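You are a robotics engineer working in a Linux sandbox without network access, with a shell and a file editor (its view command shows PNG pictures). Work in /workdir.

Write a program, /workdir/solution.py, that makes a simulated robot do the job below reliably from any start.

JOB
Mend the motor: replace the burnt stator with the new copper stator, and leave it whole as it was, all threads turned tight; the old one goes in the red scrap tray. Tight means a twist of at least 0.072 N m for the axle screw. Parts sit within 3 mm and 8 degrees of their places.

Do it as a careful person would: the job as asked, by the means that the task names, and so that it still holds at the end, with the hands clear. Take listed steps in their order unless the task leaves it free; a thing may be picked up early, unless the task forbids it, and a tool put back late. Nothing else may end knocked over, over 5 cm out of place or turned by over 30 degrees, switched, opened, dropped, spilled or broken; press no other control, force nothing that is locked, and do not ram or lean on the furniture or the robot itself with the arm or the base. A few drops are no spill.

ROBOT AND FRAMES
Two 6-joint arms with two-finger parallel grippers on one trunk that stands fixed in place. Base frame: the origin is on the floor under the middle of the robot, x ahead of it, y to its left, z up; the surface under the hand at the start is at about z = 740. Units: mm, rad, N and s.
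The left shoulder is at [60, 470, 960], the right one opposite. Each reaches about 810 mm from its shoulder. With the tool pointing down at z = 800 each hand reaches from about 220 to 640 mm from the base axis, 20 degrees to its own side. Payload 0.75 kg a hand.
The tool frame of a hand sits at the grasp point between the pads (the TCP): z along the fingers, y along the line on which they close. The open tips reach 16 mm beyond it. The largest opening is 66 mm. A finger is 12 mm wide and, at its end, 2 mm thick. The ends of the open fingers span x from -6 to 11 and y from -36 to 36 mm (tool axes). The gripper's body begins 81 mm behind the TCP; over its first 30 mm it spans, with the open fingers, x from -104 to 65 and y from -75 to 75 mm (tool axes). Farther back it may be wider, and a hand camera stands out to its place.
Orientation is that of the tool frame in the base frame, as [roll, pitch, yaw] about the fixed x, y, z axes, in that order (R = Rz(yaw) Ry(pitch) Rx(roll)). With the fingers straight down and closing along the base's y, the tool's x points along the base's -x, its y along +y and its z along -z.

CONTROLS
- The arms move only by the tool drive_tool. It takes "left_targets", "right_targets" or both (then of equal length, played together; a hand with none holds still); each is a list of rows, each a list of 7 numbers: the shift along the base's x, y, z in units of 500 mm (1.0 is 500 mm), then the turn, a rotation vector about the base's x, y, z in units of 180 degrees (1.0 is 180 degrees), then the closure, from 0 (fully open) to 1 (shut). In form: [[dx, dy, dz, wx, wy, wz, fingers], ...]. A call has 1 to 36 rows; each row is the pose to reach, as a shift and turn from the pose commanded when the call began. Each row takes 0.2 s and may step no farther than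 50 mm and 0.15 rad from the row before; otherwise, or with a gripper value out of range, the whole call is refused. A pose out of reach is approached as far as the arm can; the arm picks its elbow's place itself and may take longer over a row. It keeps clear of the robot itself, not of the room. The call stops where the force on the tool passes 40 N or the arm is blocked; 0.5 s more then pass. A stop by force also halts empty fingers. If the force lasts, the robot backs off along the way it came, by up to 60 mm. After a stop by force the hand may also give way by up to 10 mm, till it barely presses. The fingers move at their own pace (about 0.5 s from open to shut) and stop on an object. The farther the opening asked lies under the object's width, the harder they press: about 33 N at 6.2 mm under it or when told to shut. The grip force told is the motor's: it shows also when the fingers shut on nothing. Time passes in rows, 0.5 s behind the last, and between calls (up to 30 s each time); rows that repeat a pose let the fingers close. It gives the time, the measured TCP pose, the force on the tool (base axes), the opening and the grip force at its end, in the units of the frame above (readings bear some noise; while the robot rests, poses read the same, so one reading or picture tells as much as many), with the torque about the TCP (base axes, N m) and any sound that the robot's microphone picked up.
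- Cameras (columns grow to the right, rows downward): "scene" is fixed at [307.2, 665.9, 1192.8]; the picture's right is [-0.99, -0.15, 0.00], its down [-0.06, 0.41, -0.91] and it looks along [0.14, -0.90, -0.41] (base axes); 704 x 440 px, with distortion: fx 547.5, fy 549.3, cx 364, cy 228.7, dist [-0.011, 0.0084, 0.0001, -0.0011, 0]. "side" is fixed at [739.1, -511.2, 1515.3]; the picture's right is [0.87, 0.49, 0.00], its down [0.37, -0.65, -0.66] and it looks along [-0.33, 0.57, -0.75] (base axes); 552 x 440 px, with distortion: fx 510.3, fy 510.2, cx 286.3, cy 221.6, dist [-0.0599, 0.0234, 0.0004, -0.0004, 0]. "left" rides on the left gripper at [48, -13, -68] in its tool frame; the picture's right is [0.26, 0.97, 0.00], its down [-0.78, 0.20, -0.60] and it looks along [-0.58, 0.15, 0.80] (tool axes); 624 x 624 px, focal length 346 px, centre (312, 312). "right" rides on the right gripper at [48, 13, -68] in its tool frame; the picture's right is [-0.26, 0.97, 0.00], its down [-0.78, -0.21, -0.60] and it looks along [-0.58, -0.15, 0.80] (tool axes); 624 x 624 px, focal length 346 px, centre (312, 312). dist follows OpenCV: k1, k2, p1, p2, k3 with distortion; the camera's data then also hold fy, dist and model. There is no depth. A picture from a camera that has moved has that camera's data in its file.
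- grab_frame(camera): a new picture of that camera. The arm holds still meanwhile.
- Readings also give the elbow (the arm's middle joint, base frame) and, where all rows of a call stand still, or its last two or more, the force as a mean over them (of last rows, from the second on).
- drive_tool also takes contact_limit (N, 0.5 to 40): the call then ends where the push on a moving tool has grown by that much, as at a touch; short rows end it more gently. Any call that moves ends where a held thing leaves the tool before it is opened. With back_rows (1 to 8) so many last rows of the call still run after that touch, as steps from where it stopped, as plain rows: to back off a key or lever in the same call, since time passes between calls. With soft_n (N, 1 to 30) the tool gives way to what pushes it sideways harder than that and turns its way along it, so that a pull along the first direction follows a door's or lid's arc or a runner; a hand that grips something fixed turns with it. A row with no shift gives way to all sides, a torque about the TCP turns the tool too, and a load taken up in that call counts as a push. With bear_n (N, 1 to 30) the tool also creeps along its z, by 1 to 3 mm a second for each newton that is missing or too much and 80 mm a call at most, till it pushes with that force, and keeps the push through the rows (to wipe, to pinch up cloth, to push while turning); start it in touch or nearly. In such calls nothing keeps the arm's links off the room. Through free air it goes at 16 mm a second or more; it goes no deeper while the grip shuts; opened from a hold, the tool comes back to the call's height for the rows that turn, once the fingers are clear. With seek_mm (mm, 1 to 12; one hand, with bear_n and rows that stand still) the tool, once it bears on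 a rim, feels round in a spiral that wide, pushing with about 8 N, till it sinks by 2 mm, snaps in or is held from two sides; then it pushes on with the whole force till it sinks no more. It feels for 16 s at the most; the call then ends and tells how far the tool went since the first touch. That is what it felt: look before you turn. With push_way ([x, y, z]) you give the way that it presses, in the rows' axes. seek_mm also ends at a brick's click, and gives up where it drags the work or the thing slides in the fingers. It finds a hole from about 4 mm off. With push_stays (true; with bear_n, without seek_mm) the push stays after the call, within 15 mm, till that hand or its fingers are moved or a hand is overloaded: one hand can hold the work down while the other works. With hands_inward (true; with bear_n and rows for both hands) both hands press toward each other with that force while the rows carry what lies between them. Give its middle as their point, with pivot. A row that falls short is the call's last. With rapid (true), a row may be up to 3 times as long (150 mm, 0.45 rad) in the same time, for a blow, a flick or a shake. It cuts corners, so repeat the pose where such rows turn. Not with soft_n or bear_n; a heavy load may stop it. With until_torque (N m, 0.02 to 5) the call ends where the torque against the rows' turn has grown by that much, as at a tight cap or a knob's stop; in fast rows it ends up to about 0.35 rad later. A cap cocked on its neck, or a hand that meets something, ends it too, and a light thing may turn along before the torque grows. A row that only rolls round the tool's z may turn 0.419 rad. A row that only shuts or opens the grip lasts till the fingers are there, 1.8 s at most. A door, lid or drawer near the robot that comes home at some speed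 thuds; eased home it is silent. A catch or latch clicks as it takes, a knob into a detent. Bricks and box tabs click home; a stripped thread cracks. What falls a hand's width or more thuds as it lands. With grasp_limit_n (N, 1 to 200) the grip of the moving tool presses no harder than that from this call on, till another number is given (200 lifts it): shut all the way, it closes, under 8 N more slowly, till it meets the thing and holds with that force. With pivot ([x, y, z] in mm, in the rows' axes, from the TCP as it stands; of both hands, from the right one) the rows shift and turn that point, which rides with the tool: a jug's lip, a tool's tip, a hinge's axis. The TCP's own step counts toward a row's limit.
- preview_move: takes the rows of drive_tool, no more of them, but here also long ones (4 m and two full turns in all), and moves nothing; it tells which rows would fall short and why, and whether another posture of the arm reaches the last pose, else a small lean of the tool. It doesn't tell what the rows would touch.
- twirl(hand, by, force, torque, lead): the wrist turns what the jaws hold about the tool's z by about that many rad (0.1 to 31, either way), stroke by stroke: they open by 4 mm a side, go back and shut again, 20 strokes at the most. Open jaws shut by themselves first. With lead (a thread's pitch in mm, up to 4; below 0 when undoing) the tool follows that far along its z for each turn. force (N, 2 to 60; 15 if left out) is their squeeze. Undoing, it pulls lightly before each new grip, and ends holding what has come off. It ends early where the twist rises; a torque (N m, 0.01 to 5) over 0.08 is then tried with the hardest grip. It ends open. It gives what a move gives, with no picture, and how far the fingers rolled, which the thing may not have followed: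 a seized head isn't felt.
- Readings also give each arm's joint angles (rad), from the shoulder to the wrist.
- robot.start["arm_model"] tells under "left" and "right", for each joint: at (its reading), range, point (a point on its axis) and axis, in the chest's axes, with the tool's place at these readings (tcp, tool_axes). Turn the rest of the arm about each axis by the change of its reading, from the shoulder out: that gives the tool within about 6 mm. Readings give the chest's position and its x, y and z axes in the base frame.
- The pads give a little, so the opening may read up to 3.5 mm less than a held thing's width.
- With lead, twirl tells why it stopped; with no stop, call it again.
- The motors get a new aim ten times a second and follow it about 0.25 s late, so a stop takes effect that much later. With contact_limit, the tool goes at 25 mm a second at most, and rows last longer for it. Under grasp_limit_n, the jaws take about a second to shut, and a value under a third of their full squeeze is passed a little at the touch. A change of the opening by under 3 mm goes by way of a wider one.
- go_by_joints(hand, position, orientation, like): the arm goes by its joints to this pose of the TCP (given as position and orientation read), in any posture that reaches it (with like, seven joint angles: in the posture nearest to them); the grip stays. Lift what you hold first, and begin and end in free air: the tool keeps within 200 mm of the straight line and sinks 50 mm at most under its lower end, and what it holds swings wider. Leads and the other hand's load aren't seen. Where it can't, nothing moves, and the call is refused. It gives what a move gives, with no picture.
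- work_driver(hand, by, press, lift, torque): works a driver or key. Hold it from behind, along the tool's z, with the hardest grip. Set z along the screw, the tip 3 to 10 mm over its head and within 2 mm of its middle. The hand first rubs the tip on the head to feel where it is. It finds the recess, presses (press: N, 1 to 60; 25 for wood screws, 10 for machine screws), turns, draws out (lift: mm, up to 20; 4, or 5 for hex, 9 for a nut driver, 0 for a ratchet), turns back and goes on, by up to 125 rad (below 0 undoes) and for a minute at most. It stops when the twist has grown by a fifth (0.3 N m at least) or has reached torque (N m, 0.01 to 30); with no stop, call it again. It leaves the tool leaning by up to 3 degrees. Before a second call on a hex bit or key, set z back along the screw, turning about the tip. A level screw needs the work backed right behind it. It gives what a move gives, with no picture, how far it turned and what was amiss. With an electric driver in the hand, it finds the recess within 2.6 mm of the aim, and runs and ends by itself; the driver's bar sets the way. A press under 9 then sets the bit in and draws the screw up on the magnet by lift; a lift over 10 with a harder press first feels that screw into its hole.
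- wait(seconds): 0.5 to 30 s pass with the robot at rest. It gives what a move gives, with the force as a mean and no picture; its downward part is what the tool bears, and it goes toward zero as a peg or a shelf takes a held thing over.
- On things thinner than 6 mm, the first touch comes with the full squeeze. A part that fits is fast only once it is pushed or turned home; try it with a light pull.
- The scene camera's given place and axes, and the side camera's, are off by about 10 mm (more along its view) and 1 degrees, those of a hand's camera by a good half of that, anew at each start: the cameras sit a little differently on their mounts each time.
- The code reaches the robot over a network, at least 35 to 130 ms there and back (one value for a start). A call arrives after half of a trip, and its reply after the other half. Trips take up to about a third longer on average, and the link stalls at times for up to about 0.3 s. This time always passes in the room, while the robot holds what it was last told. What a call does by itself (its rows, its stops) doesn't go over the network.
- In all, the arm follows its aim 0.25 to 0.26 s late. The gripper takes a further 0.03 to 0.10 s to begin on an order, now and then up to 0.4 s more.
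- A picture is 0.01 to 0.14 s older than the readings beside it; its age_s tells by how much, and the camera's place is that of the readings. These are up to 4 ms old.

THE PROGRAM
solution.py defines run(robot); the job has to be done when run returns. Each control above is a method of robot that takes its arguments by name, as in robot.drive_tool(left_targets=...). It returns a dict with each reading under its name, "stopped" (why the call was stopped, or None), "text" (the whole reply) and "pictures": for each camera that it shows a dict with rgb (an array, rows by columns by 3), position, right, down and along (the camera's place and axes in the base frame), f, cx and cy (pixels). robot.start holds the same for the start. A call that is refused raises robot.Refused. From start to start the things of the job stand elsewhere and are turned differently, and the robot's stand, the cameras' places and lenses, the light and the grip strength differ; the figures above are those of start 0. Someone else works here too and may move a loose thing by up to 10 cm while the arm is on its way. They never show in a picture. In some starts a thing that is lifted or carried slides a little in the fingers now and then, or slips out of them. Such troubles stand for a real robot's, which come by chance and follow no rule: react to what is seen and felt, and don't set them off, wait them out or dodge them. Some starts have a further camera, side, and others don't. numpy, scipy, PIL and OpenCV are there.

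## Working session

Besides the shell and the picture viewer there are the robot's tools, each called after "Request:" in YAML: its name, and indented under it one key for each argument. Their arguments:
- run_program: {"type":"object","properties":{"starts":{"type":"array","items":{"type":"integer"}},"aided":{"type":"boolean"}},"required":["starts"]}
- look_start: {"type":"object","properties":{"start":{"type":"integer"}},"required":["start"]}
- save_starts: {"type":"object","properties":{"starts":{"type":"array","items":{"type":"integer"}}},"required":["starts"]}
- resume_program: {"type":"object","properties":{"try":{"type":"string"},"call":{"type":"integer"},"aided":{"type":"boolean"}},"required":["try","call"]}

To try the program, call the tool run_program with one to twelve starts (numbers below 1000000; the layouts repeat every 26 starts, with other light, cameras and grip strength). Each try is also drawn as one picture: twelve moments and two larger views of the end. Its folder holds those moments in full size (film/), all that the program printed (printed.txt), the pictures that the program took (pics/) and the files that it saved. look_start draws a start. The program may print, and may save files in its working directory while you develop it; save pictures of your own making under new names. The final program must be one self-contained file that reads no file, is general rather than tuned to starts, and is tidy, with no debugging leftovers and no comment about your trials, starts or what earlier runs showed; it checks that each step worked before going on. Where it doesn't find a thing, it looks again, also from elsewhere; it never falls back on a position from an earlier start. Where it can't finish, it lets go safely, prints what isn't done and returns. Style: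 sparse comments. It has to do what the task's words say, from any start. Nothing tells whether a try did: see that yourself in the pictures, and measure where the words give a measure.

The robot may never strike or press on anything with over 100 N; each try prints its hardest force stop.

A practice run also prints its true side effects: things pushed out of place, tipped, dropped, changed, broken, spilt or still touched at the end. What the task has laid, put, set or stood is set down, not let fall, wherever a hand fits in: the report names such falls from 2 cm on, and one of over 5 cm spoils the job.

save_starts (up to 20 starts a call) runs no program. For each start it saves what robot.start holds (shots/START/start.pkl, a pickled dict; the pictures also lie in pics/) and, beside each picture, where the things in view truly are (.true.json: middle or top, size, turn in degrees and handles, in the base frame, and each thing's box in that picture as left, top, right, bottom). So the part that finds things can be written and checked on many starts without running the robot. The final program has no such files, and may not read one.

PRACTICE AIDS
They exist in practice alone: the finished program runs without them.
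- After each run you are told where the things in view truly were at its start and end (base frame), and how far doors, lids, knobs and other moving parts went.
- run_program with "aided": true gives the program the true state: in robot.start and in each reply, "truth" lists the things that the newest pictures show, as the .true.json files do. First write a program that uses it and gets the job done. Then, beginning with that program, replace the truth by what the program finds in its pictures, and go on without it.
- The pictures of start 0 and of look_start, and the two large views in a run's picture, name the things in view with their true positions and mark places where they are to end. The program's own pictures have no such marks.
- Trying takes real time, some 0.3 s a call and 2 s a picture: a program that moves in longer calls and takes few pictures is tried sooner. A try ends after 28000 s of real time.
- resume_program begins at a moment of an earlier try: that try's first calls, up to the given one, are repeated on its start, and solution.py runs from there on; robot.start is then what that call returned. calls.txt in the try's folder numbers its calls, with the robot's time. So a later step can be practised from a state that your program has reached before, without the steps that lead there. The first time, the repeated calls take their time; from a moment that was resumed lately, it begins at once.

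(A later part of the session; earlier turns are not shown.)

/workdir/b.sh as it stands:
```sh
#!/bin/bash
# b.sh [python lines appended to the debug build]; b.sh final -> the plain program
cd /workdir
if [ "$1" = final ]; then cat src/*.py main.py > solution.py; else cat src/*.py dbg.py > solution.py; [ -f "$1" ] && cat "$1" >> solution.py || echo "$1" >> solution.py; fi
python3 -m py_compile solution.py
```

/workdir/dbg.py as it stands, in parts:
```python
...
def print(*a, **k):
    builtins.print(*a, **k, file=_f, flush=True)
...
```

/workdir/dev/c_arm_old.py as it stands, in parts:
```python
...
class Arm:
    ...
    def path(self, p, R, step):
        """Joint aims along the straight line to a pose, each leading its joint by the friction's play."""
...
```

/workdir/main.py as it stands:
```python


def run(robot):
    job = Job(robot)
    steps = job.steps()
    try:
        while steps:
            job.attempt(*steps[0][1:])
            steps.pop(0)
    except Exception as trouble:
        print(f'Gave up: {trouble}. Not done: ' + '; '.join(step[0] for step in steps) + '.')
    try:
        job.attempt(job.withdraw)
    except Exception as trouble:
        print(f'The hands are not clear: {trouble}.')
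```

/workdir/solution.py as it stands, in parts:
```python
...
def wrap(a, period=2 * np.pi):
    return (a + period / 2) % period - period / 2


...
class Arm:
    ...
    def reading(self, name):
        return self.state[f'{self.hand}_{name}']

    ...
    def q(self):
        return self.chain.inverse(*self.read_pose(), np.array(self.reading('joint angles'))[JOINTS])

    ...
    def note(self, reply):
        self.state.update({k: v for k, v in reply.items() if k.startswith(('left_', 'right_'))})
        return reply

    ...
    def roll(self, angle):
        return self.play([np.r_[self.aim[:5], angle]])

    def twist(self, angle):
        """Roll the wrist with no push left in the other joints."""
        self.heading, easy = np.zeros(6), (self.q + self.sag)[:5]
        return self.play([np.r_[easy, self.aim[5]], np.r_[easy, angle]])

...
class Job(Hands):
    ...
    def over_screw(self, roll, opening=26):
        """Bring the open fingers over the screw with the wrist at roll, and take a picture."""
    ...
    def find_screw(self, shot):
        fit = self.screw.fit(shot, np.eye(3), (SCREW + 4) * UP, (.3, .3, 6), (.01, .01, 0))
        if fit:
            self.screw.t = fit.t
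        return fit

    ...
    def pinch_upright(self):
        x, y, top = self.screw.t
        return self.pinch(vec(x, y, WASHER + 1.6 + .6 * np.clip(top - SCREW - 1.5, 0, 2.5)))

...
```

View /workdir/m.png

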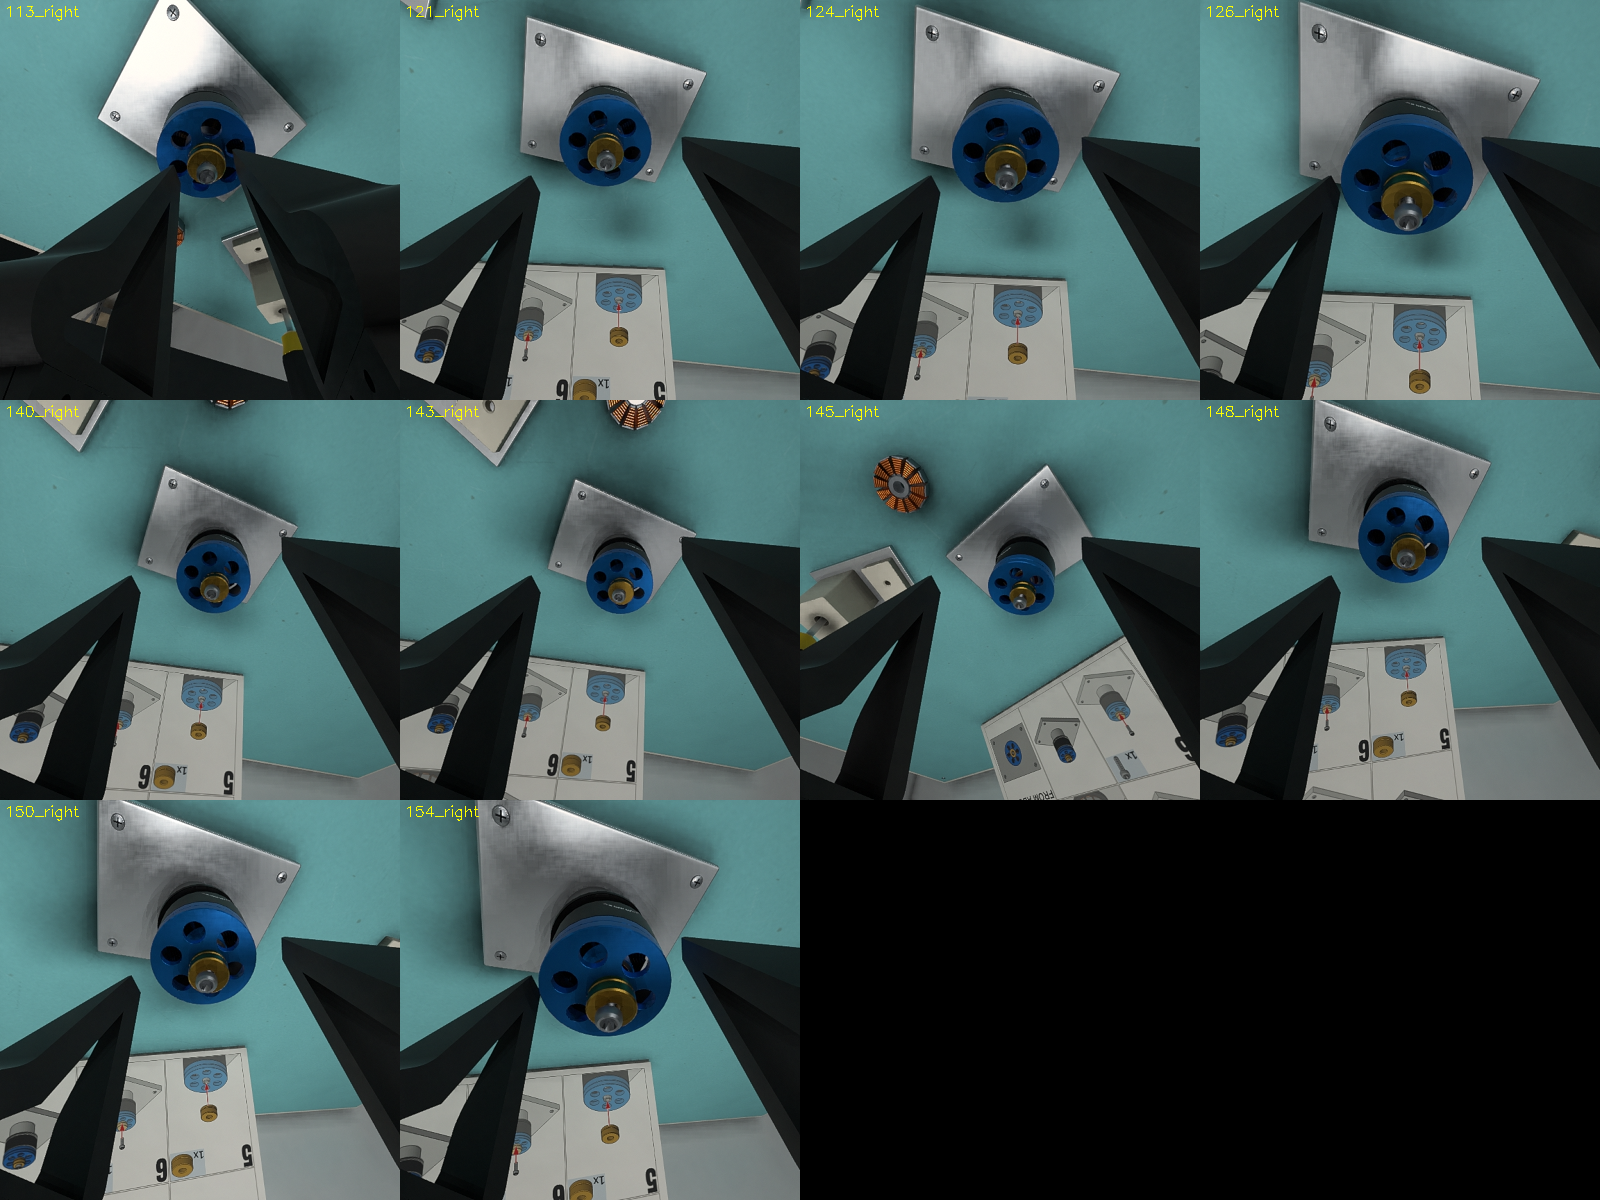

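```bash
cd /workdir && for d in runs/067_* runs/068_*; do echo "== $d"; awk '/^STEP 9/{f=1} f&&/twist|likeness|screw [0-9-]/' $d/out.txt | sed -E 's/.*twist (True|False) ([-0-9.]+) of ([-0-9.]+).* T \[.*, .*, (.*)\]/tw:\1:Tz=\4/; s/.*likeness /L/; s/.*screw ([-0-9.]+) TRUE \[[^]]*\] y([-0-9]+).*/|rise\1 yaw\2/; s/.*screw ([-0-9.]+).*/|rise\1/' | tr '\n' ' '; echo; done
```

```text
== runs/067_start230
|rise5.43 yaw14 tw:True:Tz=-0.01 |rise4.82 yaw57 L0.381 tw:True:Tz=0.02 |rise3.51 yaw107 L0.372 tw:True:Tz=0.01 |rise3.31 yaw155 L0.241 tw:True:Tz=-0.03 |rise2.27 yaw-159 L0.276 tw:True:Tz=0.02 |rise1.61 yaw-113 L0.338 tw:True:Tz=0.01 |rise1.01 yaw-66 L0.230 tw:True:Tz=0.11 |rise0.24 yaw5 L0.552 tw:True:Tz=0.03 |rise0.01 yaw2 L0.891 tw:True:Tz=-0.05 |rise0.33 yaw2 L0.848 
== runs/067_start231
|rise4.16 yaw39 tw:True:Tz=-0.01 |rise3.69 yaw87 L0.430 tw:True:Tz=0.03 |rise3.19 yaw135 L0.476 tw:True:Tz=-0.04 |rise2.51 yaw-179 L0.445 tw:True:Tz=0.07 |rise3.26 yaw-129 L0.534 tw:True:Tz=0.04 |rise0.82 yaw-84 L0.390 tw:True:Tz=-0.03 |rise0.19 yaw-37 L0.311 tw:True:Tz=0.13 |rise-0.91 yaw13 L0.400 tw:True:Tz=0.06 |rise-0.64 yaw13 L0.907 tw:False:Tz=-0.01 |rise-0.70 yaw13 L0.906 
== runs/067_start232
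|rise4.33 yaw145 tw:True:Tz=0.01 |rise3.69 yaw-170 L0.343 tw:True:Tz=0.04 |rise2.85 yaw-122 L0.504 tw:True:Tz=0.03 |rise2.27 yaw-76 L0.435 tw:True:Tz=-0.01 |rise1.07 yaw-30 L0.321 tw:True:Tz=0.02 |rise0.56 yaw16 L0.341 tw:True:Tz=0.03 |rise-0.22 yaw61 L0.385 tw:True:Tz=0.02 |rise-0.85 yaw136 L0.468 tw:True:Tz=-0.04 |rise-0.53 yaw131 L0.869 tw:True:Tz=0.25 |rise-1.04 yaw118 L0.667 tw:True:Tz=0.0 |rise-0.95 yaw117 L0.914 tw:True:Tz=0.07 |rise-0.74 yaw117 L0.903 
== runs/067_start233
|rise3.94 yaw4 tw:True:Tz=0.05 |rise3.23 yaw51 L0.276 tw:True:Tz=-0.02 |rise1.94 yaw98 L0.257 tw:True:Tz=0.04 |rise1.49 yaw142 L0.300 tw:True:Tz=0.02 |rise1.28 yaw-165 L0.303 tw:True:Tz=-0.01 |rise0.35 yaw-117 L0.285 tw:True:Tz=-0.01 |rise-0.74 yaw-54 L0.263 tw:True:Tz=0.02 |rise-1.04 yaw2 L0.212 tw:False:Tz=0.02 |rise-0.45 yaw-26 L0.294 tw:True:Tz=0.05 |rise-0.89 yaw-26 L0.868 tw:True:Tz=-0.02 |rise-1.36 yaw-26 L0.935 
== runs/067_start234
|rise4.03 yaw36 tw:True:Tz=0.03 |rise3.71 yaw83 L0.541 tw:True:Tz=0.1 |rise2.75 yaw133 L0.472 tw:True:Tz=0.03 |rise1.77 yaw179 L0.467 tw:True:Tz=0.05 |rise0.57 yaw-134 L0.424 tw:True:Tz=0.01 |rise0.41 yaw-89 L0.378 tw:True:Tz=0.0 |rise-0.61 yaw-43 L0.389 tw:True:Tz=0.12 |rise-0.99 yaw17 L0.467 tw:True:Tz=0.05 |rise-0.95 yaw17 L0.937 tw:True:Tz=0.08 |rise-1.34 yaw17 L0.864 
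== runs/067_start235
|rise4.60 yaw27 tw:True:Tz=-0.03 |rise3.50 yaw75 L0.377 tw:True:Tz=-0.03 |rise3.00 yaw122 L0.359 tw:True:Tz=0.0 |rise2.48 yaw173 L0.478 tw:True:Tz=-0.03 |rise1.46 yaw-140 L0.305 tw:True:Tz=0.01 |rise0.33 yaw-91 L0.288 tw:True:Tz=-0.01 |rise-0.06 yaw-41 L0.307 tw:True:Tz=0.06 |rise-1.26 yaw18 L0.494 tw:True:Tz=0.0 |rise-1.17 yaw16 L0.922 tw:True:Tz=0.0 |rise-0.96 yaw16 L0.956 
== runs/067_start236
|rise3.77 yaw126 tw:True:Tz=0.04 |rise3.43 yaw178 L0.392 tw:True:Tz=-0.01 |rise2.09 yaw-126 L0.315 tw:True:Tz=0.02 |rise1.60 yaw-83 L0.342 tw:True:Tz=0.05 |rise1.22 yaw-34 L0.386 tw:True:Tz=0.05 |rise0.57 yaw11 L0.368 tw:True:Tz=0.0 |rise-0.48 yaw48 L0.304 tw:False:Tz=0.04 |rise-1.58 yaw-151 L0.312 tw:False:Tz=-0.04 |rise-1.12 yaw135 L0.347 tw:True:Tz=0.02 |rise-1.10 yaw114 L0.377 tw:False:Tz=0.0 |rise-0.42 yaw112 L0.907 tw:False:Tz=0.02 |rise-0.62 yaw88 tw:False:Tz=-0.04 |rise-0.85 yaw88 L0.920 tw:False:Tz=0.02 |rise-0.94 yaw88 L0.895 
== runs/067_start237
|rise3.95 yaw21 tw:True:Tz=-0.04 |rise3.41 yaw64 L0.335 tw:True:Tz=0.05 |rise2.02 yaw112 L0.284 tw:True:Tz=0.08 |rise1.53 yaw158 L0.285 tw:True:Tz=0.06 |rise1.13 yaw-154 L0.244 tw:True:Tz=0.01 |rise0.40 yaw-108 L0.242 tw:True:Tz=0.06 |rise-0.66 yaw-61 L0.226 tw:True:Tz=0.02 |rise-0.71 yaw9 L0.587 tw:True:Tz=0.01 |rise-1.07 yaw4 L0.891 tw:True:Tz=0.0 |rise-1.32 yaw3 L0.933 
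== runs/068_start238
|rise4.92 yaw49 tw:True:Tz=-0.03 |rise4.43 yaw95 L0.239 tw:True:Tz=-0.01 |rise3.65 yaw139 L0.273 tw:True:Tz=-0.02 |rise2.58 yaw-174 L0.228 tw:True:Tz=-0.03 |rise2.26 yaw-130 L0.276 tw:True:Tz=-0.04 |rise1.70 yaw-83 L0.280 tw:True:Tz=-0.05 |rise1.10 yaw-38 L0.250 tw:True:Tz=0.1 |rise0.47 yaw36 L0.611 tw:True:Tz=-0.05 |rise0.41 yaw29 L0.911 tw:True:Tz=-0.06 |rise0.19 yaw29 L0.943 
== runs/068_start239
|rise4.59 yaw-46 tw:True:Tz=0.07 |rise3.08 yaw2 L0.418 tw:True:Tz=0.01 |rise3.09 yaw56 L0.365 tw:True:Tz=0.03 |rise2.07 yaw102 L0.310 tw:True:Tz=0.02 |rise1.14 yaw147 L0.279 tw:True:Tz=-0.01 |rise0.63 yaw-169 L0.256 tw:True:Tz=0.04 |rise-0.34 yaw-130 L0.294 tw:False:Tz=-0.01 |rise-0.78 yaw37 L0.575 tw:True:Tz=0.04 |rise-1.15 yaw-53 L0.881 tw:False:Tz=0.02 |rise-0.88 yaw-71 tw:True:Tz=0.04 |rise-1.06 yaw-71 L0.827 
== runs/068_start240
|rise4.71 yaw60 tw:True:Tz=0.03 |rise4.29 yaw107 L0.293 tw:True:Tz=0.03 |rise3.11 yaw152 L0.465 tw:True:Tz=0.01 |rise2.60 yaw-163 L0.363 tw:True:Tz=0.0 |rise3.07 yaw-118 L0.243 tw:True:Tz=0.03 |rise0.19 yaw-73 L0.432 tw:True:Tz=0.01 |rise0.13 yaw-28 L0.368 tw:True:Tz=0.05 |rise-0.10 yaw42 L0.451 tw:True:Tz=0.02 |rise-0.42 yaw42 L0.953 tw:False:Tz=0.0 |rise-0.51 yaw27 L0.515 tw:True:Tz=0.11 |rise-0.52 yaw27 L0.761 tw:True:Tz=0.12 |rise-0.60 yaw27 L0.880 
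== runs/068_start241
tw:True:Tz=-0.02 tw:True:Tz=-0.04 tw:True:Tz=-0.02 |rise4.89 yaw-16 tw:True:Tz=0.03 |rise4.28 yaw30 L0.376 tw:True:Tz=-0.08 |rise3.67 yaw81 L0.422 tw:True:Tz=-0.01 |rise2.91 yaw128 L0.464 tw:True:Tz=-0.02 |rise2.07 yaw175 L0.371 tw:True:Tz=-0.03 |rise1.57 yaw-139 L0.368 tw:True:Tz=0.02 |rise0.66 yaw-87 L0.441 tw:True:Tz=0.05 |rise0.25 yaw-31 L0.475 tw:True:Tz=0.1 |rise-0.03 yaw-33 L0.930 tw:True:Tz=0.02 |rise0.30 yaw-33 L0.951 
== runs/068_start242
|rise5.13 yaw43 tw:True:Tz=0.02 |rise4.06 yaw89 L0.475 tw:True:Tz=0.01 |rise3.49 yaw135 L0.468 tw:True:Tz=0.04 |rise2.74 yaw-179 L0.508 tw:True:Tz=-0.02 |rise1.84 yaw-134 L0.492 tw:True:Tz=0.03 |rise1.43 yaw-89 L0.575 tw:True:Tz=0.1 |rise0.72 yaw-43 L0.475 tw:True:Tz=0.06 |rise-0.08 yaw25 L0.515 tw:True:Tz=-0.02 |rise-0.26 yaw24 L0.937 tw:True:Tz=0.04 |rise-0.37 yaw23 L0.928 
== runs/068_start243
|rise4.59 yaw-13 tw:True:Tz=0.03 |rise3.86 yaw33 L0.329 tw:True:Tz=-0.01 |rise3.21 yaw80 L0.373 tw:True:Tz=-0.01 |rise2.29 yaw126 L0.321 tw:True:Tz=0.03 |rise1.61 yaw-178 L0.345 tw:True:Tz=-0.01 |rise1.20 yaw-132 L0.384 tw:True:Tz=0.09 |rise0.68 yaw-83 L0.437 tw:False:Tz=0.03 |rise0.42 yaw6 L0.695 tw:True:Tz=-0.03 |rise0.23 yaw-25 L0.608 tw:True:Tz=0.1 |rise0.33 yaw-27 L0.934 tw:True:Tz=0.06 |rise0.02 yaw-38 L0.860 
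== runs/068_start244
|rise4.59 yaw47 tw:True:Tz=-0.01 |rise4.26 yaw92 L0.463 tw:True:Tz=0.0 |rise2.97 yaw141 L0.517 tw:True:Tz=-0.01 |rise1.37 yaw-174 L0.443 tw:True:Tz=0.02 |rise1.04 yaw-126 L0.351 tw:True:Tz=0.03 |rise0.10 yaw-83 L0.392 tw:True:Tz=-0.03 |rise-0.66 yaw-37 L0.437 tw:True:Tz=0.03 |rise-0.74 yaw31 L0.510 tw:True:Tz=-0.03 |rise-0.89 yaw30 L0.929 tw:True:Tz=0.06 |rise-0.67 yaw30 L0.923 
== runs/068_start245
|rise5.43 yaw65 tw:True:Tz=-0.01 |rise4.61 yaw112 L0.569 tw:True:Tz=0.04 |rise4.24 yaw159 L0.522 tw:True:Tz=0.03 |rise2.62 yaw-155 L0.559 tw:True:Tz=0.0 |rise1.98 yaw-107 L0.571 tw:True:Tz=0.06 |rise1.30 yaw-61 L0.519 tw:True:Tz=0.01 |rise1.10 yaw-15 L0.510 tw:True:Tz=0.07 |rise0.23 yaw53 L0.512 tw:True:Tz=0.02 |rise0.29 yaw49 L0.944 tw:True:Tz=0.05 |rise0.63 yaw48 L0.957 
```

```bash
cd /workdir && python3 - <<'E'
import glob, os, cv2, numpy as np
rows=[]
for s in (257,259,260):
    fs=sorted(f for f in glob.glob(f'runs/070_start{s}/pics/*_right.png'))
    sel=fs[-46:-12]
    print(s,[os.path.basename(f)[:3] for f in sel])
    tiles=[]
    for f in sel[::2][:16]:
        im=cv2.imread(f)[90:390,162:462]; im=cv2.resize(im,(200,200)); cv2.putText(im,f'{s}:'+os.path.basename(f)[:3],(3,14),0,.5,(0,255,255),1); tiles.append(im)
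    rows+= [np.hstack(tiles[:8]),np.hstack(tiles[8:16])]
cv2.imwrite('m.png',np.vstack(rows))
E
```

```text
257 ['180', '189', '196', '226', '228', '230', '233', '237', '239', '244', '248', '254', '256', '260', '263', '267', '273', '283', '289', '292', '296', '300', '304', '306', '308', '311', '314', '322', '329', '335', '340', '344', '350', '353']
259 ['180', '188', '191', '195', '197', '201', '204', '209', '215', '219', '221', '224', '227', '230', '234', '240', '244', '250', '252', '254', '257', '260', '262', '267', '271', '274', '276', '279', '282', '286', '289', '293', '297', '304']
260 ['179', '181', '190', '199', '204', '208', '210', '212', '215', '218', '223', '225', '231', '235', '241', '243', '249', '251', '255', '257', '259', '262', '265', '272', '276', '280', '283', '285', '287', '291', '295', '302', '306', '310']
```

View /workdir/m.png

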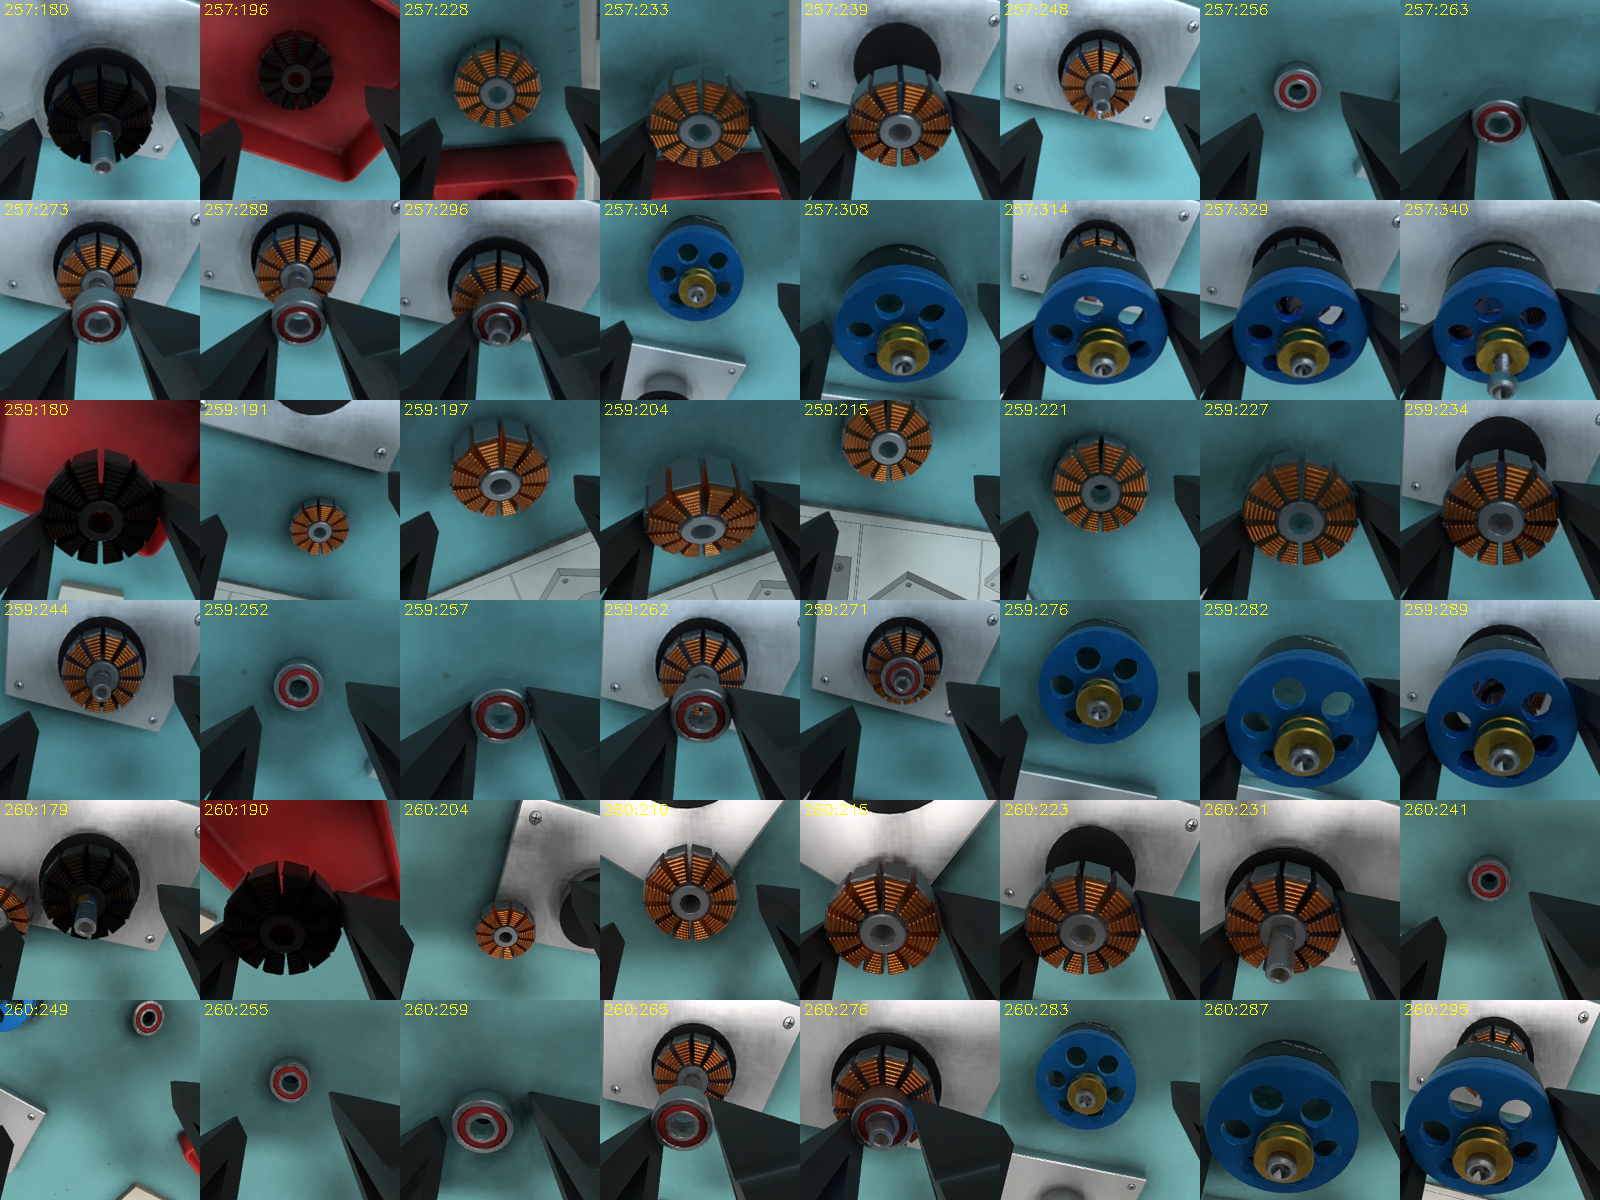

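```bash
cd /workdir && ls dev | tr '\n' ' '; echo; ls runs | head -32 | tr '\n' ' '; echo; for r in runs/023* runs/025*; do echo "=== $r"; tail -60 $r/solution.py | cut -c1-200; echo ---; cat $r/printed.txt $r/out.txt 2>/dev/null | tail -40 | cut -c1-330; done
```

```text
b1.py b2.py b3.py c1.py c2.py c_arm_old.py common.py core0.py d1.py ed.py final_062.py final_069.py fsheet.py g1.py g2.py g3.py g4.pkl g4.py g5.py g6.pkl g6.py g7.pkl g7.py g8.py h1.pkl h1.py h2.py h3.py holder.py k1.py k2.py k3.py kin.py ld.py lint.py map.py mv.py n1.py n2.py n3.py n4.py n5.pkl n5.py n6.npy n6.py n7.py n8.py pin.py r1.py r2.py reachmap.py rim.sh shape.py sheet.py solution_045.py src_037 src_042 src_050 src_056 src_061 src_062 stat.py t1.py t10.py t11.py t12.py t13.py t14.py t15.py t16.py t2.py t3.py t4.py t5.py t6.py t7.py t8.py t9.py tr.py v1.py v2.py v3.py v4.py v5.py v6.py x_near.py x_rim.py x_seek.py x_slip.py x_washer.py 
010_start1 011_start1 012_start1 013_start1 014_start1 015_start1 016_start1 017_start1 018_start1 019_start1 020_start1 021_start1 022_start1 023_start1 024_start1 025_start1 027_start12 028_start0 028_start14 028_start2 028_start20 028_start25 028_start3 028_start5 028_start8 029_start1 030_start1 031_start1 032_start0 032_start12 032_start14 032_start17 
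=== runs/023_start1
    r = _play(self, aims, closures, **o)
    HIST.append((self.hand, self.aim.copy(), self.q, np.r_[self.reading('contact_force'), self.reading('torque')], self.heading.copy(), self.sag.copy(), self.state['t']))
    return r
Arm.play = _p
_land = Arm.land
def _l(self, p, R, **k):
    t = self.state['t']; n = len(HIST); r = _land(self, p, R, **k); print('   land', r, len(HIST) - n, 'miss', self.p - p, np.degrees(rotvec(self.R @ R.T)), 'sag', (self.sag * 1000).round(0), '%.1fs' 
Arm.land = _l
def save(robot, tag, *objs):
    _reg()
    for o in objs:
        if hasattr(o, 'robot'): o.robot = None
    pickle.dump((robot.n, objs), open('state_%s.pkl' % tag, 'wb')); print('SAVED', tag, 'call', robot.n)
    for o in objs:
        if hasattr(o, 'robot'): o.robot = robot
def load(robot, path):
    _reg(); robot = Spy(robot); robot.n, objs = pickle.load(open(path, 'rb'))
    for o in objs:
        if hasattr(o, 'robot'): o.robot = robot
    return (robot, *objs)
def setup(robot):
    robot = Spy(robot); state = {k: v for k, v in robot.start.items() if k.startswith(('left_', 'right_'))}
    a, l = Arm(robot, 'right', state), Arm(robot, 'left', state)
    print(a.calibrate_camera(robot.start['pictures']['right']), l.calibrate_camera(robot.start['pictures']['left']))
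    l.jump(vec(330, 330, 1000), facing(0))
    m = np.array(robot.thing('rotor bell')['centre']); m[2] = 750
    S = Survey(a, np.eye(3), m)
    a.jump(np.r_[a.p[:2], 1000], facing(0))
    for i, (d, yaw, lean) in enumerate((([-50, -30, 200], 0, .1), ([-90, -40, 150], .3, .25), ([-20, -30, 160], -.5, -.05), ([-10, 0, 115], 0, 0))):
        a.move(S.t + d, facing(yaw, lean)); s = a.look()
        f = acquire(s, S.R, S.t); print('view', f.share, f.count, f.t - S.t, np.degrees(rotvec(f.R @ S.R.T)))
        S.add(s, f); print('   ', S.t, np.degrees(a.offsets))
    return robot, a, l, S
def check(a, S, outline, tag=''):
    s = a.look(); f = fit_outline(s, outline, S.R, S.t, [1.5, 1.5, 1.5, .003, .003, .01]); keep(s, tag, mt=f.t, mR=f.R, p=a.p, Rt=a.R, w=a.width)
    print('check', tag, '%.2f' % f.share, f.count, f.t - S.t, np.degrees(rotvec(f.R @ S.R.T)), 'tcp', a.p - f.t, 'F', a.reading('contact_force')); return f
def finish():
    dump(); pickle.dump(HIST, open('hist.pkl', 'wb'))
def run(robot):
    try: main(robot)
    finally: finish()
def main(robot):
    robot, a, l, S, g1, R1, ax = load(robot, '/workdir/runs/021_start1/state_over.pkl')
    c = S.t + [.4, -.2, -.8]; L = 838 - 744.7
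    def snap(tag):
        s = a.look(); keep(s, tag, p=a.p, Rt=a.R, w=a.width, mt=S.t, mR=S.R, truth=robot.truth); print('snap', tag, a.p - c, np.degrees(between(a.R[:, 2], -UP)), 'j6 %.2f' % a.q[5], a.width, a.reading
    def still(n=4):
        T = []
        for i in range(n): a.note(robot.wait(seconds=.5)); T.append(a.reading('torque')[2])
        return '%.3f +-%.3f lag %.1f' % (np.mean(T), np.std(T), 1000 * (a.aim[5] - a.q[5]))
    a.shift([0, 0, 10]); a.roll(-2.8); R = a.R; R = rot(between(R[:, 2], -UP)) @ R; snap('rolled')
    p = c + [0, 0, 71 + L]
    a.land(p + [0, 0, 3], R, side=.4); snap('over'); robot.show('yellow screwdriver')
    a.move(p - [0, 0, 3], R, step=2); snap('touch'); q = a.joints_for(p - [0, 0, 2 + 10], R); a.play([q + a.sag]); snap('press')
    j0 = a.aim[5]
    for d in np.arange(1, 50) * .11:
        r = a.roll(j0 + d); t = robot.thing('axle screw'); u = robot.thing('yellow screwdriver')
        print('  %.0f' % np.degrees(d), still(), a.p - p, a.reading('contact_force')[2], a.width, 'screw', t['yaw'], 'driver', u['yaw'], u['tilt'], robot.thing('brass cup washer')['yaw'])
        if r['stopped']: break
    snap('end')
---
  69 0.333 +-0.039 lag 28.7 [ 2.08 -2.13 -4.78] 4.2 23.6 screw -41.0 driver 43.0 1 -93.0
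  76 0.328 +-0.033 lag 31.2 [ 1.78 -1.62 -4.78] 5.2 23.7 screw -47.0 driver 37.0 1 -94.0
  82 0.405 +-0.045 lag 39.4 [ 1.38 -1.   -4.87] 5.1 23.7 screw -52.0 driver 32.0 1 -94.0
  88 0.460 +-0.031 lag 45.7 [ 0.79 -0.49 -4.76] 4.0 23.6 screw -58.0 driver 26.0 0 -95.0
  95 0.475 +-0.040 lag 49.2 [ 0.59  0.62 -4.87] 4.8 23.6 screw -63.0 driver 21.0 1 -95.0
  101 0.483 +-0.089 lag 38.7 [ 0.49  1.03 -4.96] 6.3 23.6 screw -69.0 driver 15.0 1 -96.0
  107 0.503 +-0.088 lag 40.1 [ 0.39  1.34 -4.97] 2.2 23.6 screw -73.0 driver 11.0 2 -96.0
  113 0.333 +-0.094 lag 27.8 [ 0.5   1.34 -4.97] 1.8 23.6 screw -79.0 driver 5.0 2 -97.0
  120 0.290 +-0.037 lag 25.6 [ 0.59  1.44 -4.96] 1.5 23.2 screw -82.0 driver 2.0 1 -97.0
  126 0.373 +-0.030 lag 32.2 [ 0.59  1.64 -5.16] 2.1 22.4 screw -83.0 driver 1.0 1 -97.0
  132 0.240 +-0.029 lag 23.9 [ 0.79  2.35 -5.45] 6.5 21.7 screw -84.0 driver 1.0 1 -97.0
  139 0.208 +-0.028 lag 20.5 [ 0.79  2.24 -5.56] 1.6 20.3 screw -84.0 driver 1.0 1 -97.0
  145 0.682 +-0.029 lag 70.2 [ 0.69  2.36 -5.54] 3.3 20.0 screw -84.0 driver 0.0 1 -98.0
  151 0.650 +-0.162 lag 45.9 [ 0.69  2.15 -5.55] 3.0 20.0 screw -90.0 driver -6.0 1 -98.0
  158 0.473 +-0.089 lag 42.2 [ 1.19  1.52 -5.58] 1.2 20.0 screw -96.0 driver -12.0 1 -99.0
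  164 0.492 +-0.097 lag 41.0 [ 1.29  1.43 -5.56] 2.1 20.0 screw -102.0 driver -18.0 1 -99.0
  170 0.542 +-0.094 lag 45.3 [ 1.19  1.34 -5.54] 1.9 20.0 screw -108.0 driver -24.0 1 -100.0
  176 0.643 +-0.124 lag 52.0 [ 1.28  1.01 -5.58] 3.9 20.1 screw -114.0 driver -30.0 1 -100.0
  183 0.642 +-0.100 lag 55.4 [ 1.19  1.03 -5.55] 3.0 20.1 screw -119.0 driver -36.0 1 -100.0
  189 0.673 +-0.119 lag 54.3 [ 1.    1.15 -5.54] 0.5 20.2 screw -125.0 driver -41.0 1 -101.0
  195 0.755 +-0.108 lag 65.1 [ 1.09  0.93 -5.45] 1.6 20.2 screw -131.0 driver -47.0 1 -101.0
  202 0.802 +-0.138 lag 67.8 [ 1.09  0.92 -5.47] 2.6 20.3 screw -136.0 driver -52.0 1 -102.0
  208 0.672 +-0.097 lag 63.0 [ 0.8   1.23 -5.47] 2.5 21.3 screw -140.0 driver -56.0 1 -102.0
  214 0.682 +-0.118 lag 57.8 [-0.1   1.84 -5.39] 5.3 21.6 screw -144.0 driver -60.0 2 -103.0
  221 0.510 +-0.282 lag 4.5 [ 0.    2.14 -4.99] 5.6 22.3 screw -146.0 driver -62.0 2 -103.0
  227 0.033 +-0.013 lag -0.5 [ 0.2   1.92 -4.9 ] 6.0 22.3 screw -146.0 driver -74.0 1 -103.0
  233 0.025 +-0.017 lag 3.6 [ 0.49  1.71 -5.02] 4.2 22.3 screw -146.0 driver -80.0 1 -103.0
  239 0.005 +-0.033 lag 9.0 [ 0.69  1.6  -5.02] 1.5 22.3 screw -146.0 driver -87.0 1 -103.0
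  246 0.020 +-0.027 lag 5.0 [ 0.99  1.59 -5.03] 1.3 22.3 screw -146.0 driver -93.0 1 -103.0
  252 0.010 +-0.007 lag 3.9 [ 1.19  1.49 -5.03] 1.7 22.3 screw -146.0 driver -100.0 1 -103.0
  258 0.010 +-0.012 lag 7.2 [ 1.39  1.38 -5.03] 2.5 22.3 screw -146.0 driver -106.0 1 -103.0
  265 0.035 +-0.011 lag 8.3 [ 1.39  1.08 -5.13] 1.6 22.2 screw -146.0 driver -112.0 1 -103.0
  271 0.010 +-0.024 lag 6.3 [ 1.58  0.87 -5.14] 1.9 22.2 screw -146.0 driver -119.0 1 -103.0
  277 0.017 +-0.015 lag 3.9 [ 1.68  0.77 -5.04] 1.9 22.2 screw -146.0 driver -125.0 1 -103.0
  284 0.010 +-0.012 lag 1.8 [ 1.88  0.96 -5.13] 5.0 22.2 screw -146.0 driver -132.0 1 -103.0
  290 0.007 +-0.016 lag 3.0 [ 1.78  0.89 -5.3 ] 2.7 22.2 screw -146.0 driver -138.0 1 -103.0
  296 0.020 +-0.027 lag 2.1 [ 1.78  0.78 -5.92] 0.5 22.2 screw -146.0 driver -145.0 1 -103.0
  303 0.007 +-0.023 lag 6.5 [ 1.88  0.07 -5.93] 0.2 22.2 screw -146.0 driver -151.0 1 -103.0
  309 0.570 +-0.047 lag 56.4 [ 1.78  0.08 -6.01] 6.0 22.2 screw -147.0 driver -153.0 1 -103.0
snap end [  1.78   0.08 158.29] [-0.14  0.61  0.  ] j6 2.55 22.2 [6.1, 4.2, 6.0] [-0.24, 0.21, 0.51]
=== runs/025_start1
        if hasattr(o, 'robot'): o.robot = None
    pickle.dump((robot.n, objs), open('state_%s.pkl' % tag, 'wb')); print('SAVED', tag, 'call', robot.n)
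    for o in objs:
        if hasattr(o, 'robot'): o.robot = robot
def load(robot, path):
    _reg(); robot = Spy(robot); robot.n, objs = pickle.load(open(path, 'rb'))
    for o in objs:
        if hasattr(o, 'robot'): o.robot = robot
    return (robot, *objs)
def setup(robot):
    robot = Spy(robot); state = {k: v for k, v in robot.start.items() if k.startswith(('left_', 'right_'))}
    a, l = Arm(robot, 'right', state), Arm(robot, 'left', state)
    print(a.calibrate_camera(robot.start['pictures']['right']), l.calibrate_camera(robot.start['pictures']['left']))
    l.jump(vec(330, 330, 1000), facing(0))
    m = np.array(robot.thing('rotor bell')['centre']); m[2] = 750
    S = Survey(a, np.eye(3), m)
    a.jump(np.r_[a.p[:2], 1000], facing(0))
    for i, (d, yaw, lean) in enumerate((([-50, -30, 200], 0, .1), ([-90, -40, 150], .3, .25), ([-20, -30, 160], -.5, -.05), ([-10, 0, 115], 0, 0))):
        a.move(S.t + d, facing(yaw, lean)); s = a.look()
        f = acquire(s, S.R, S.t); print('view', f.share, f.count, f.t - S.t, np.degrees(rotvec(f.R @ S.R.T)))
        S.add(s, f); print('   ', S.t, np.degrees(a.offsets))
    return robot, a, l, S
def check(a, S, outline, tag=''):
    s = a.look(); f = fit_outline(s, outline, S.R, S.t, [1.5, 1.5, 1.5, .003, .003, .01]); keep(s, tag, mt=f.t, mR=f.R, p=a.p, Rt=a.R, w=a.width)
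    print('check', tag, '%.2f' % f.share, f.count, f.t - S.t, np.degrees(rotvec(f.R @ S.R.T)), 'tcp', a.p - f.t, 'F', a.reading('contact_force')); return f
def finish():
    dump(); pickle.dump(HIST, open('hist.pkl', 'wb'))
def run(robot):
    try: main(robot)
    finally: finish()
def main(robot):
    state = {k: v for k, v in robot.start.items() if k.startswith(('left_', 'right_')) or k == 't'}
    robot, a, l, S = load(robot, '/workdir/runs/020_start1/state_driver.pkl'); a.state.update(state); a.aim = a.q + a.sag; a.closure = 1 - a.width / 66
    c = S.t + [.4, -.2, -.8]; L = 838 - 744.7
    def snap(tag):
        s = a.look(); keep(s, tag, p=a.p, Rt=a.R, w=a.width, mt=S.t, mR=S.R, truth=robot.truth); print('snap', tag, a.p - c, np.degrees(between(a.R[:, 2], -UP)), 'j6 %.2f' % a.q[5], a.width, a.reading
    def still(n=3):
        T = []
        for i in range(n): a.note(robot.wait(seconds=.5)); T.append(a.reading('torque')[2])
        return '%.3f +-%.3f lag %.1f' % (np.mean(T), np.std(T), 1000 * (a.aim[5] - a.q[5]))
    a.grip(30); a.shift([0, 0, 30]); a.jump(c + [0, 0, 200], a.R); a.grip(46, grasp_limit_n=200)
    top, col = vec(388.94, -323.53, 893.9), vec(387.22, -324.91, 821.07); ax = unit(top - col)
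    R = rot(between(UP, ax)) @ facing(np.radians(-23)); g = col + ax * (838 - col[2])
    a.roll(.7); a.move(g + ax * 110, R); a.land(g + ax * 90, R, side=1.5, height=3); a.move(g + ax * 12, R, step=15); a.land(g, R, side=.8)
    a.grip(0); g1, R1 = a.pose; a.move(g1 + ax * 35, R1, step=8); a.move(g1 + ax * 100, R1, step=15)
    a.move(c + [0, 0, 71 + 22 + L], DOWN); a.roll(-1); R = a.R; R = rot(between(R[:, 2], -UP)) @ R
    p = c + [0, 0, 71 + L]
    a.land(p + [0, 0, 3], R, side=.4); snap('over'); robot.show('yellow screwdriver', 'axle screw')
    a.move(p - [0, 0, 3], R, step=2); q = a.joints_for(p - [0, 0, 2 + 10], R); a.play([q + a.sag]); snap('press')
    j0 = a.aim[5]; y0 = robot.thing('axle screw')['yaw']
    for d in np.arange(1, 50) * .05:
        r = a.roll(j0 + d); t = robot.thing('axle screw'); u = robot.thing('yellow screwdriver')
        if t['yaw'] == y0 and abs(a.aim[5] - a.q[5]) < .01: continue
        print('  %.0f' % np.degrees(d), still(), a.p - p, a.width, 'screw', t['yaw'], 'driver', u['yaw'], u['tilt'], robot.thing('brass cup washer')['yaw'])
        if r['stopped'] or wrap(y0 - t['yaw'], 360) > 25: break
    j0 = a.aim[5]; y0 = t['yaw']; print('back')
    for d in np.arange(1, 30) * -.08:
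        r = a.roll(j0 + d); t = robot.thing('axle screw'); u = robot.thing('yellow screwdriver')
        print('  %.0f' % np.degrees(d), still(2), a.p - p, a.width, 'screw', t['yaw'], 'driver', u['yaw'], u['tilt'], robot.thing('brass cup washer')['yaw'])
        if r['stopped'] or wrap(t['yaw'] - y0, 360) > 55: break
---
  77 0.053 +-0.005 lag 9.5 [ 1.48 -0.12 -4.41] 23.6 screw -69.0 driver -70.0 1 -92.0
  83 0.113 +-0.005 lag 19.1 [ 1.68 -0.33 -4.41] 23.6 screw -69.0 driver -75.0 1 -92.0
  86 0.433 +-0.029 lag 53.9 [ 1.59 -0.22 -4.4 ] 23.6 screw -69.0 driver -75.0 1 -93.0
  89 0.513 +-0.026 lag 52.6 [ 1.39 -0.   -4.48] 23.6 screw -71.0 driver -77.0 1 -93.0
  92 0.607 +-0.057 lag 63.0 [ 1.29  0.21 -4.47] 23.6 screw -73.0 driver -79.0 1 -93.0
  95 0.567 +-0.042 lag 60.7 [ 0.9   0.92 -4.27] 23.5 screw -74.0 driver -80.0 2 -94.0
  97 0.543 +-0.012 lag 54.5 [ 0.3   1.55 -4.36] 23.5 screw -75.0 driver -81.0 2 -94.0
  100 0.483 +-0.033 lag 51.8 [ 0.1   1.95 -4.75] 23.4 screw -75.0 driver -81.0 2 -95.0
  103 0.463 +-0.039 lag 43.3 [-0.1   2.06 -4.85] 23.1 screw -76.0 driver -82.0 2 -95.0
  106 0.400 +-0.022 lag 39.0 [-0.2   2.06 -4.95] 22.9 screw -76.0 driver -82.0 2 -95.0
  109 0.360 +-0.029 lag 34.7 [-0.3   1.96 -4.96] 22.5 screw -76.0 driver -82.0 1 -95.0
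  112 0.200 +-0.008 lag 22.0 [-0.6   2.36 -4.77] 21.9 screw -77.0 driver -82.0 2 -96.0
  115 0.170 +-0.008 lag 20.4 [-0.8   2.75 -4.78] 21.3 screw -77.0 driver -82.0 2 -96.0
  117 0.243 +-0.005 lag 28.7 [-0.9   2.85 -4.8 ] 20.9 screw -77.0 driver -82.0 2 -96.0
  120 0.363 +-0.048 lag 41.8 [-0.8   3.05 -5.  ] 20.5 screw -77.0 driver -83.0 2 -96.0
  123 0.480 +-0.022 lag 57.8 [-0.8   3.05 -4.99] 20.4 screw -77.0 driver -83.0 2 -96.0
  126 0.450 +-0.082 lag 41.3 [-0.7   3.05 -5.  ] 20.4 screw -77.0 driver -83.0 2 -96.0
  129 0.393 +-0.074 lag 39.6 [-0.5   2.94 -5.  ] 20.4 screw -80.0 driver -86.0 2 -97.0
  132 0.473 +-0.090 lag 45.6 [-0.4   2.94 -5.  ] 20.4 screw -83.0 driver -89.0 2 -97.0
  135 0.437 +-0.082 lag 36.6 [-0.2   3.15 -4.99] 20.4 screw -86.0 driver -92.0 2 -97.0
  138 0.413 +-0.069 lag 38.7 [-0.1   3.15 -4.99] 20.4 screw -89.0 driver -95.0 2 -98.0
  140 0.437 +-0.058 lag 45.5 [-0.    2.95 -4.98] 20.4 screw -91.0 driver -97.0 2 -98.0
back
  -5 -0.020 +-0.020 lag -6.8 [-0.11  2.74 -5.08] 20.4 screw -94.0 driver -98.0 2 -98.0
  -9 -0.050 +-0.010 lag -7.2 [-0.5   2.85 -4.98] 20.4 screw -94.0 driver -93.0 2 -98.0
  -14 -0.005 +-0.005 lag -8.7 [-0.5   2.84 -5.09] 20.4 screw -94.0 driver -89.0 2 -98.0
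  -18 -0.440 +-0.010 lag -56.7 [-0.5   2.84 -5.09] 20.4 screw -94.0 driver -88.0 2 -98.0
  -23 -0.615 +-0.015 lag -69.0 [-0.31  2.31 -5.13] 20.4 screw -92.0 driver -86.0 2 -97.0
  -28 -0.595 +-0.005 lag -64.5 [-0.41  2.31 -5.13] 20.4 screw -87.0 driver -81.0 2 -97.0
  -32 -0.580 +-0.030 lag -65.0 [-0.51  2.31 -5.13] 20.4 screw -83.0 driver -77.0 2 -97.0
  -37 -0.525 +-0.015 lag -56.0 [-0.61  2.31 -5.12] 20.4 screw -78.0 driver -72.0 2 -96.0
  -41 -0.470 +-0.030 lag -55.0 [-0.71  2.32 -5.12] 20.4 screw -73.0 driver -67.0 2 -96.0
  -46 -0.450 +-0.040 lag -45.6 [-0.81  2.32 -5.12] 20.4 screw -68.0 driver -62.0 2 -95.0
  -50 -0.395 +-0.015 lag -45.4 [-1.01  2.32 -5.33] 20.4 screw -64.0 driver -58.0 2 -95.0
  -55 -0.350 +-0.020 lag -42.1 [-1.11  2.32 -5.32] 20.4 screw -59.0 driver -53.0 2 -95.0
  -60 -0.355 +-0.035 lag -36.6 [-1.21  2.33 -5.31] 20.4 screw -54.0 driver -48.0 3 -94.0
  -64 -0.350 +-0.000 lag -32.4 [-1.41  2.32 -5.33] 20.4 screw -49.0 driver -43.0 3 -94.0
  -69 -0.285 +-0.015 lag -34.6 [-1.61  2.33 -5.11] 20.4 screw -44.0 driver -39.0 3 -94.0
  -73 -0.260 +-0.000 lag -29.8 [-1.71  2.33 -5.12] 20.4 screw -39.0 driver -34.0 3 -93.0
  -78 -0.220 +-0.010 lag -21.8 [-1.91  2.44 -5.12] 20.4 screw -34.0 driver -29.0 3 -93.0
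```

```bash
cd /workdir && cat > dev/x_twist.py <<'E'
MAX_CALLS = 1100
def _measure(self):
    arm = self.right
    for _ in range(4):
        self.find_screw(self.over_screw(1.5))
        if self.pinch_upright(): break
    def still(n=2):
        T = []
        for i in range(n):
            arm.note(SPY.wait(seconds=.5)); T.append(arm.reading('torque')[2])
        return np.mean(T)
    yaw = lambda: SPY.known['axle screw']['yaw']
    arm.twist(arm.q[5]); j0, y0 = arm.aim[5], yaw()
    print('MEASURE grip', arm.reading('finger_force'), 'w', arm.width, 'T0 %.3f' % still(), 'yaw', y0)
    for d in np.r_[np.arange(1, 16) * .06, .9 + np.arange(1, 11) * .15]:
        arm.roll(j0 - d)
        print('M %3.0f T %.3f lag %.0f turned %.0f w %.1f' % (np.degrees(d), still(), 1000 * (arm.aim[5] - arm.q[5]), wrap(yaw() - y0, 360), arm.width))
_steps = Job.steps
Job.steps = lambda self: _steps(self) + [('measure', types.MethodType(_measure, self))]
E
./b.sh dev/x_twist.py && tail -3 solution.py
```

```text
        print('M %3.0f T %.3f lag %.0f turned %.0f w %.1f' % (np.degrees(d), still(), 1000 * (arm.aim[5] - arm.q[5]), wrap(yaw() - y0, 360), arm.width))
_steps = Job.steps
Job.steps = lambda self: _steps(self) + [('measure', types.MethodType(_measure, self))]
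```

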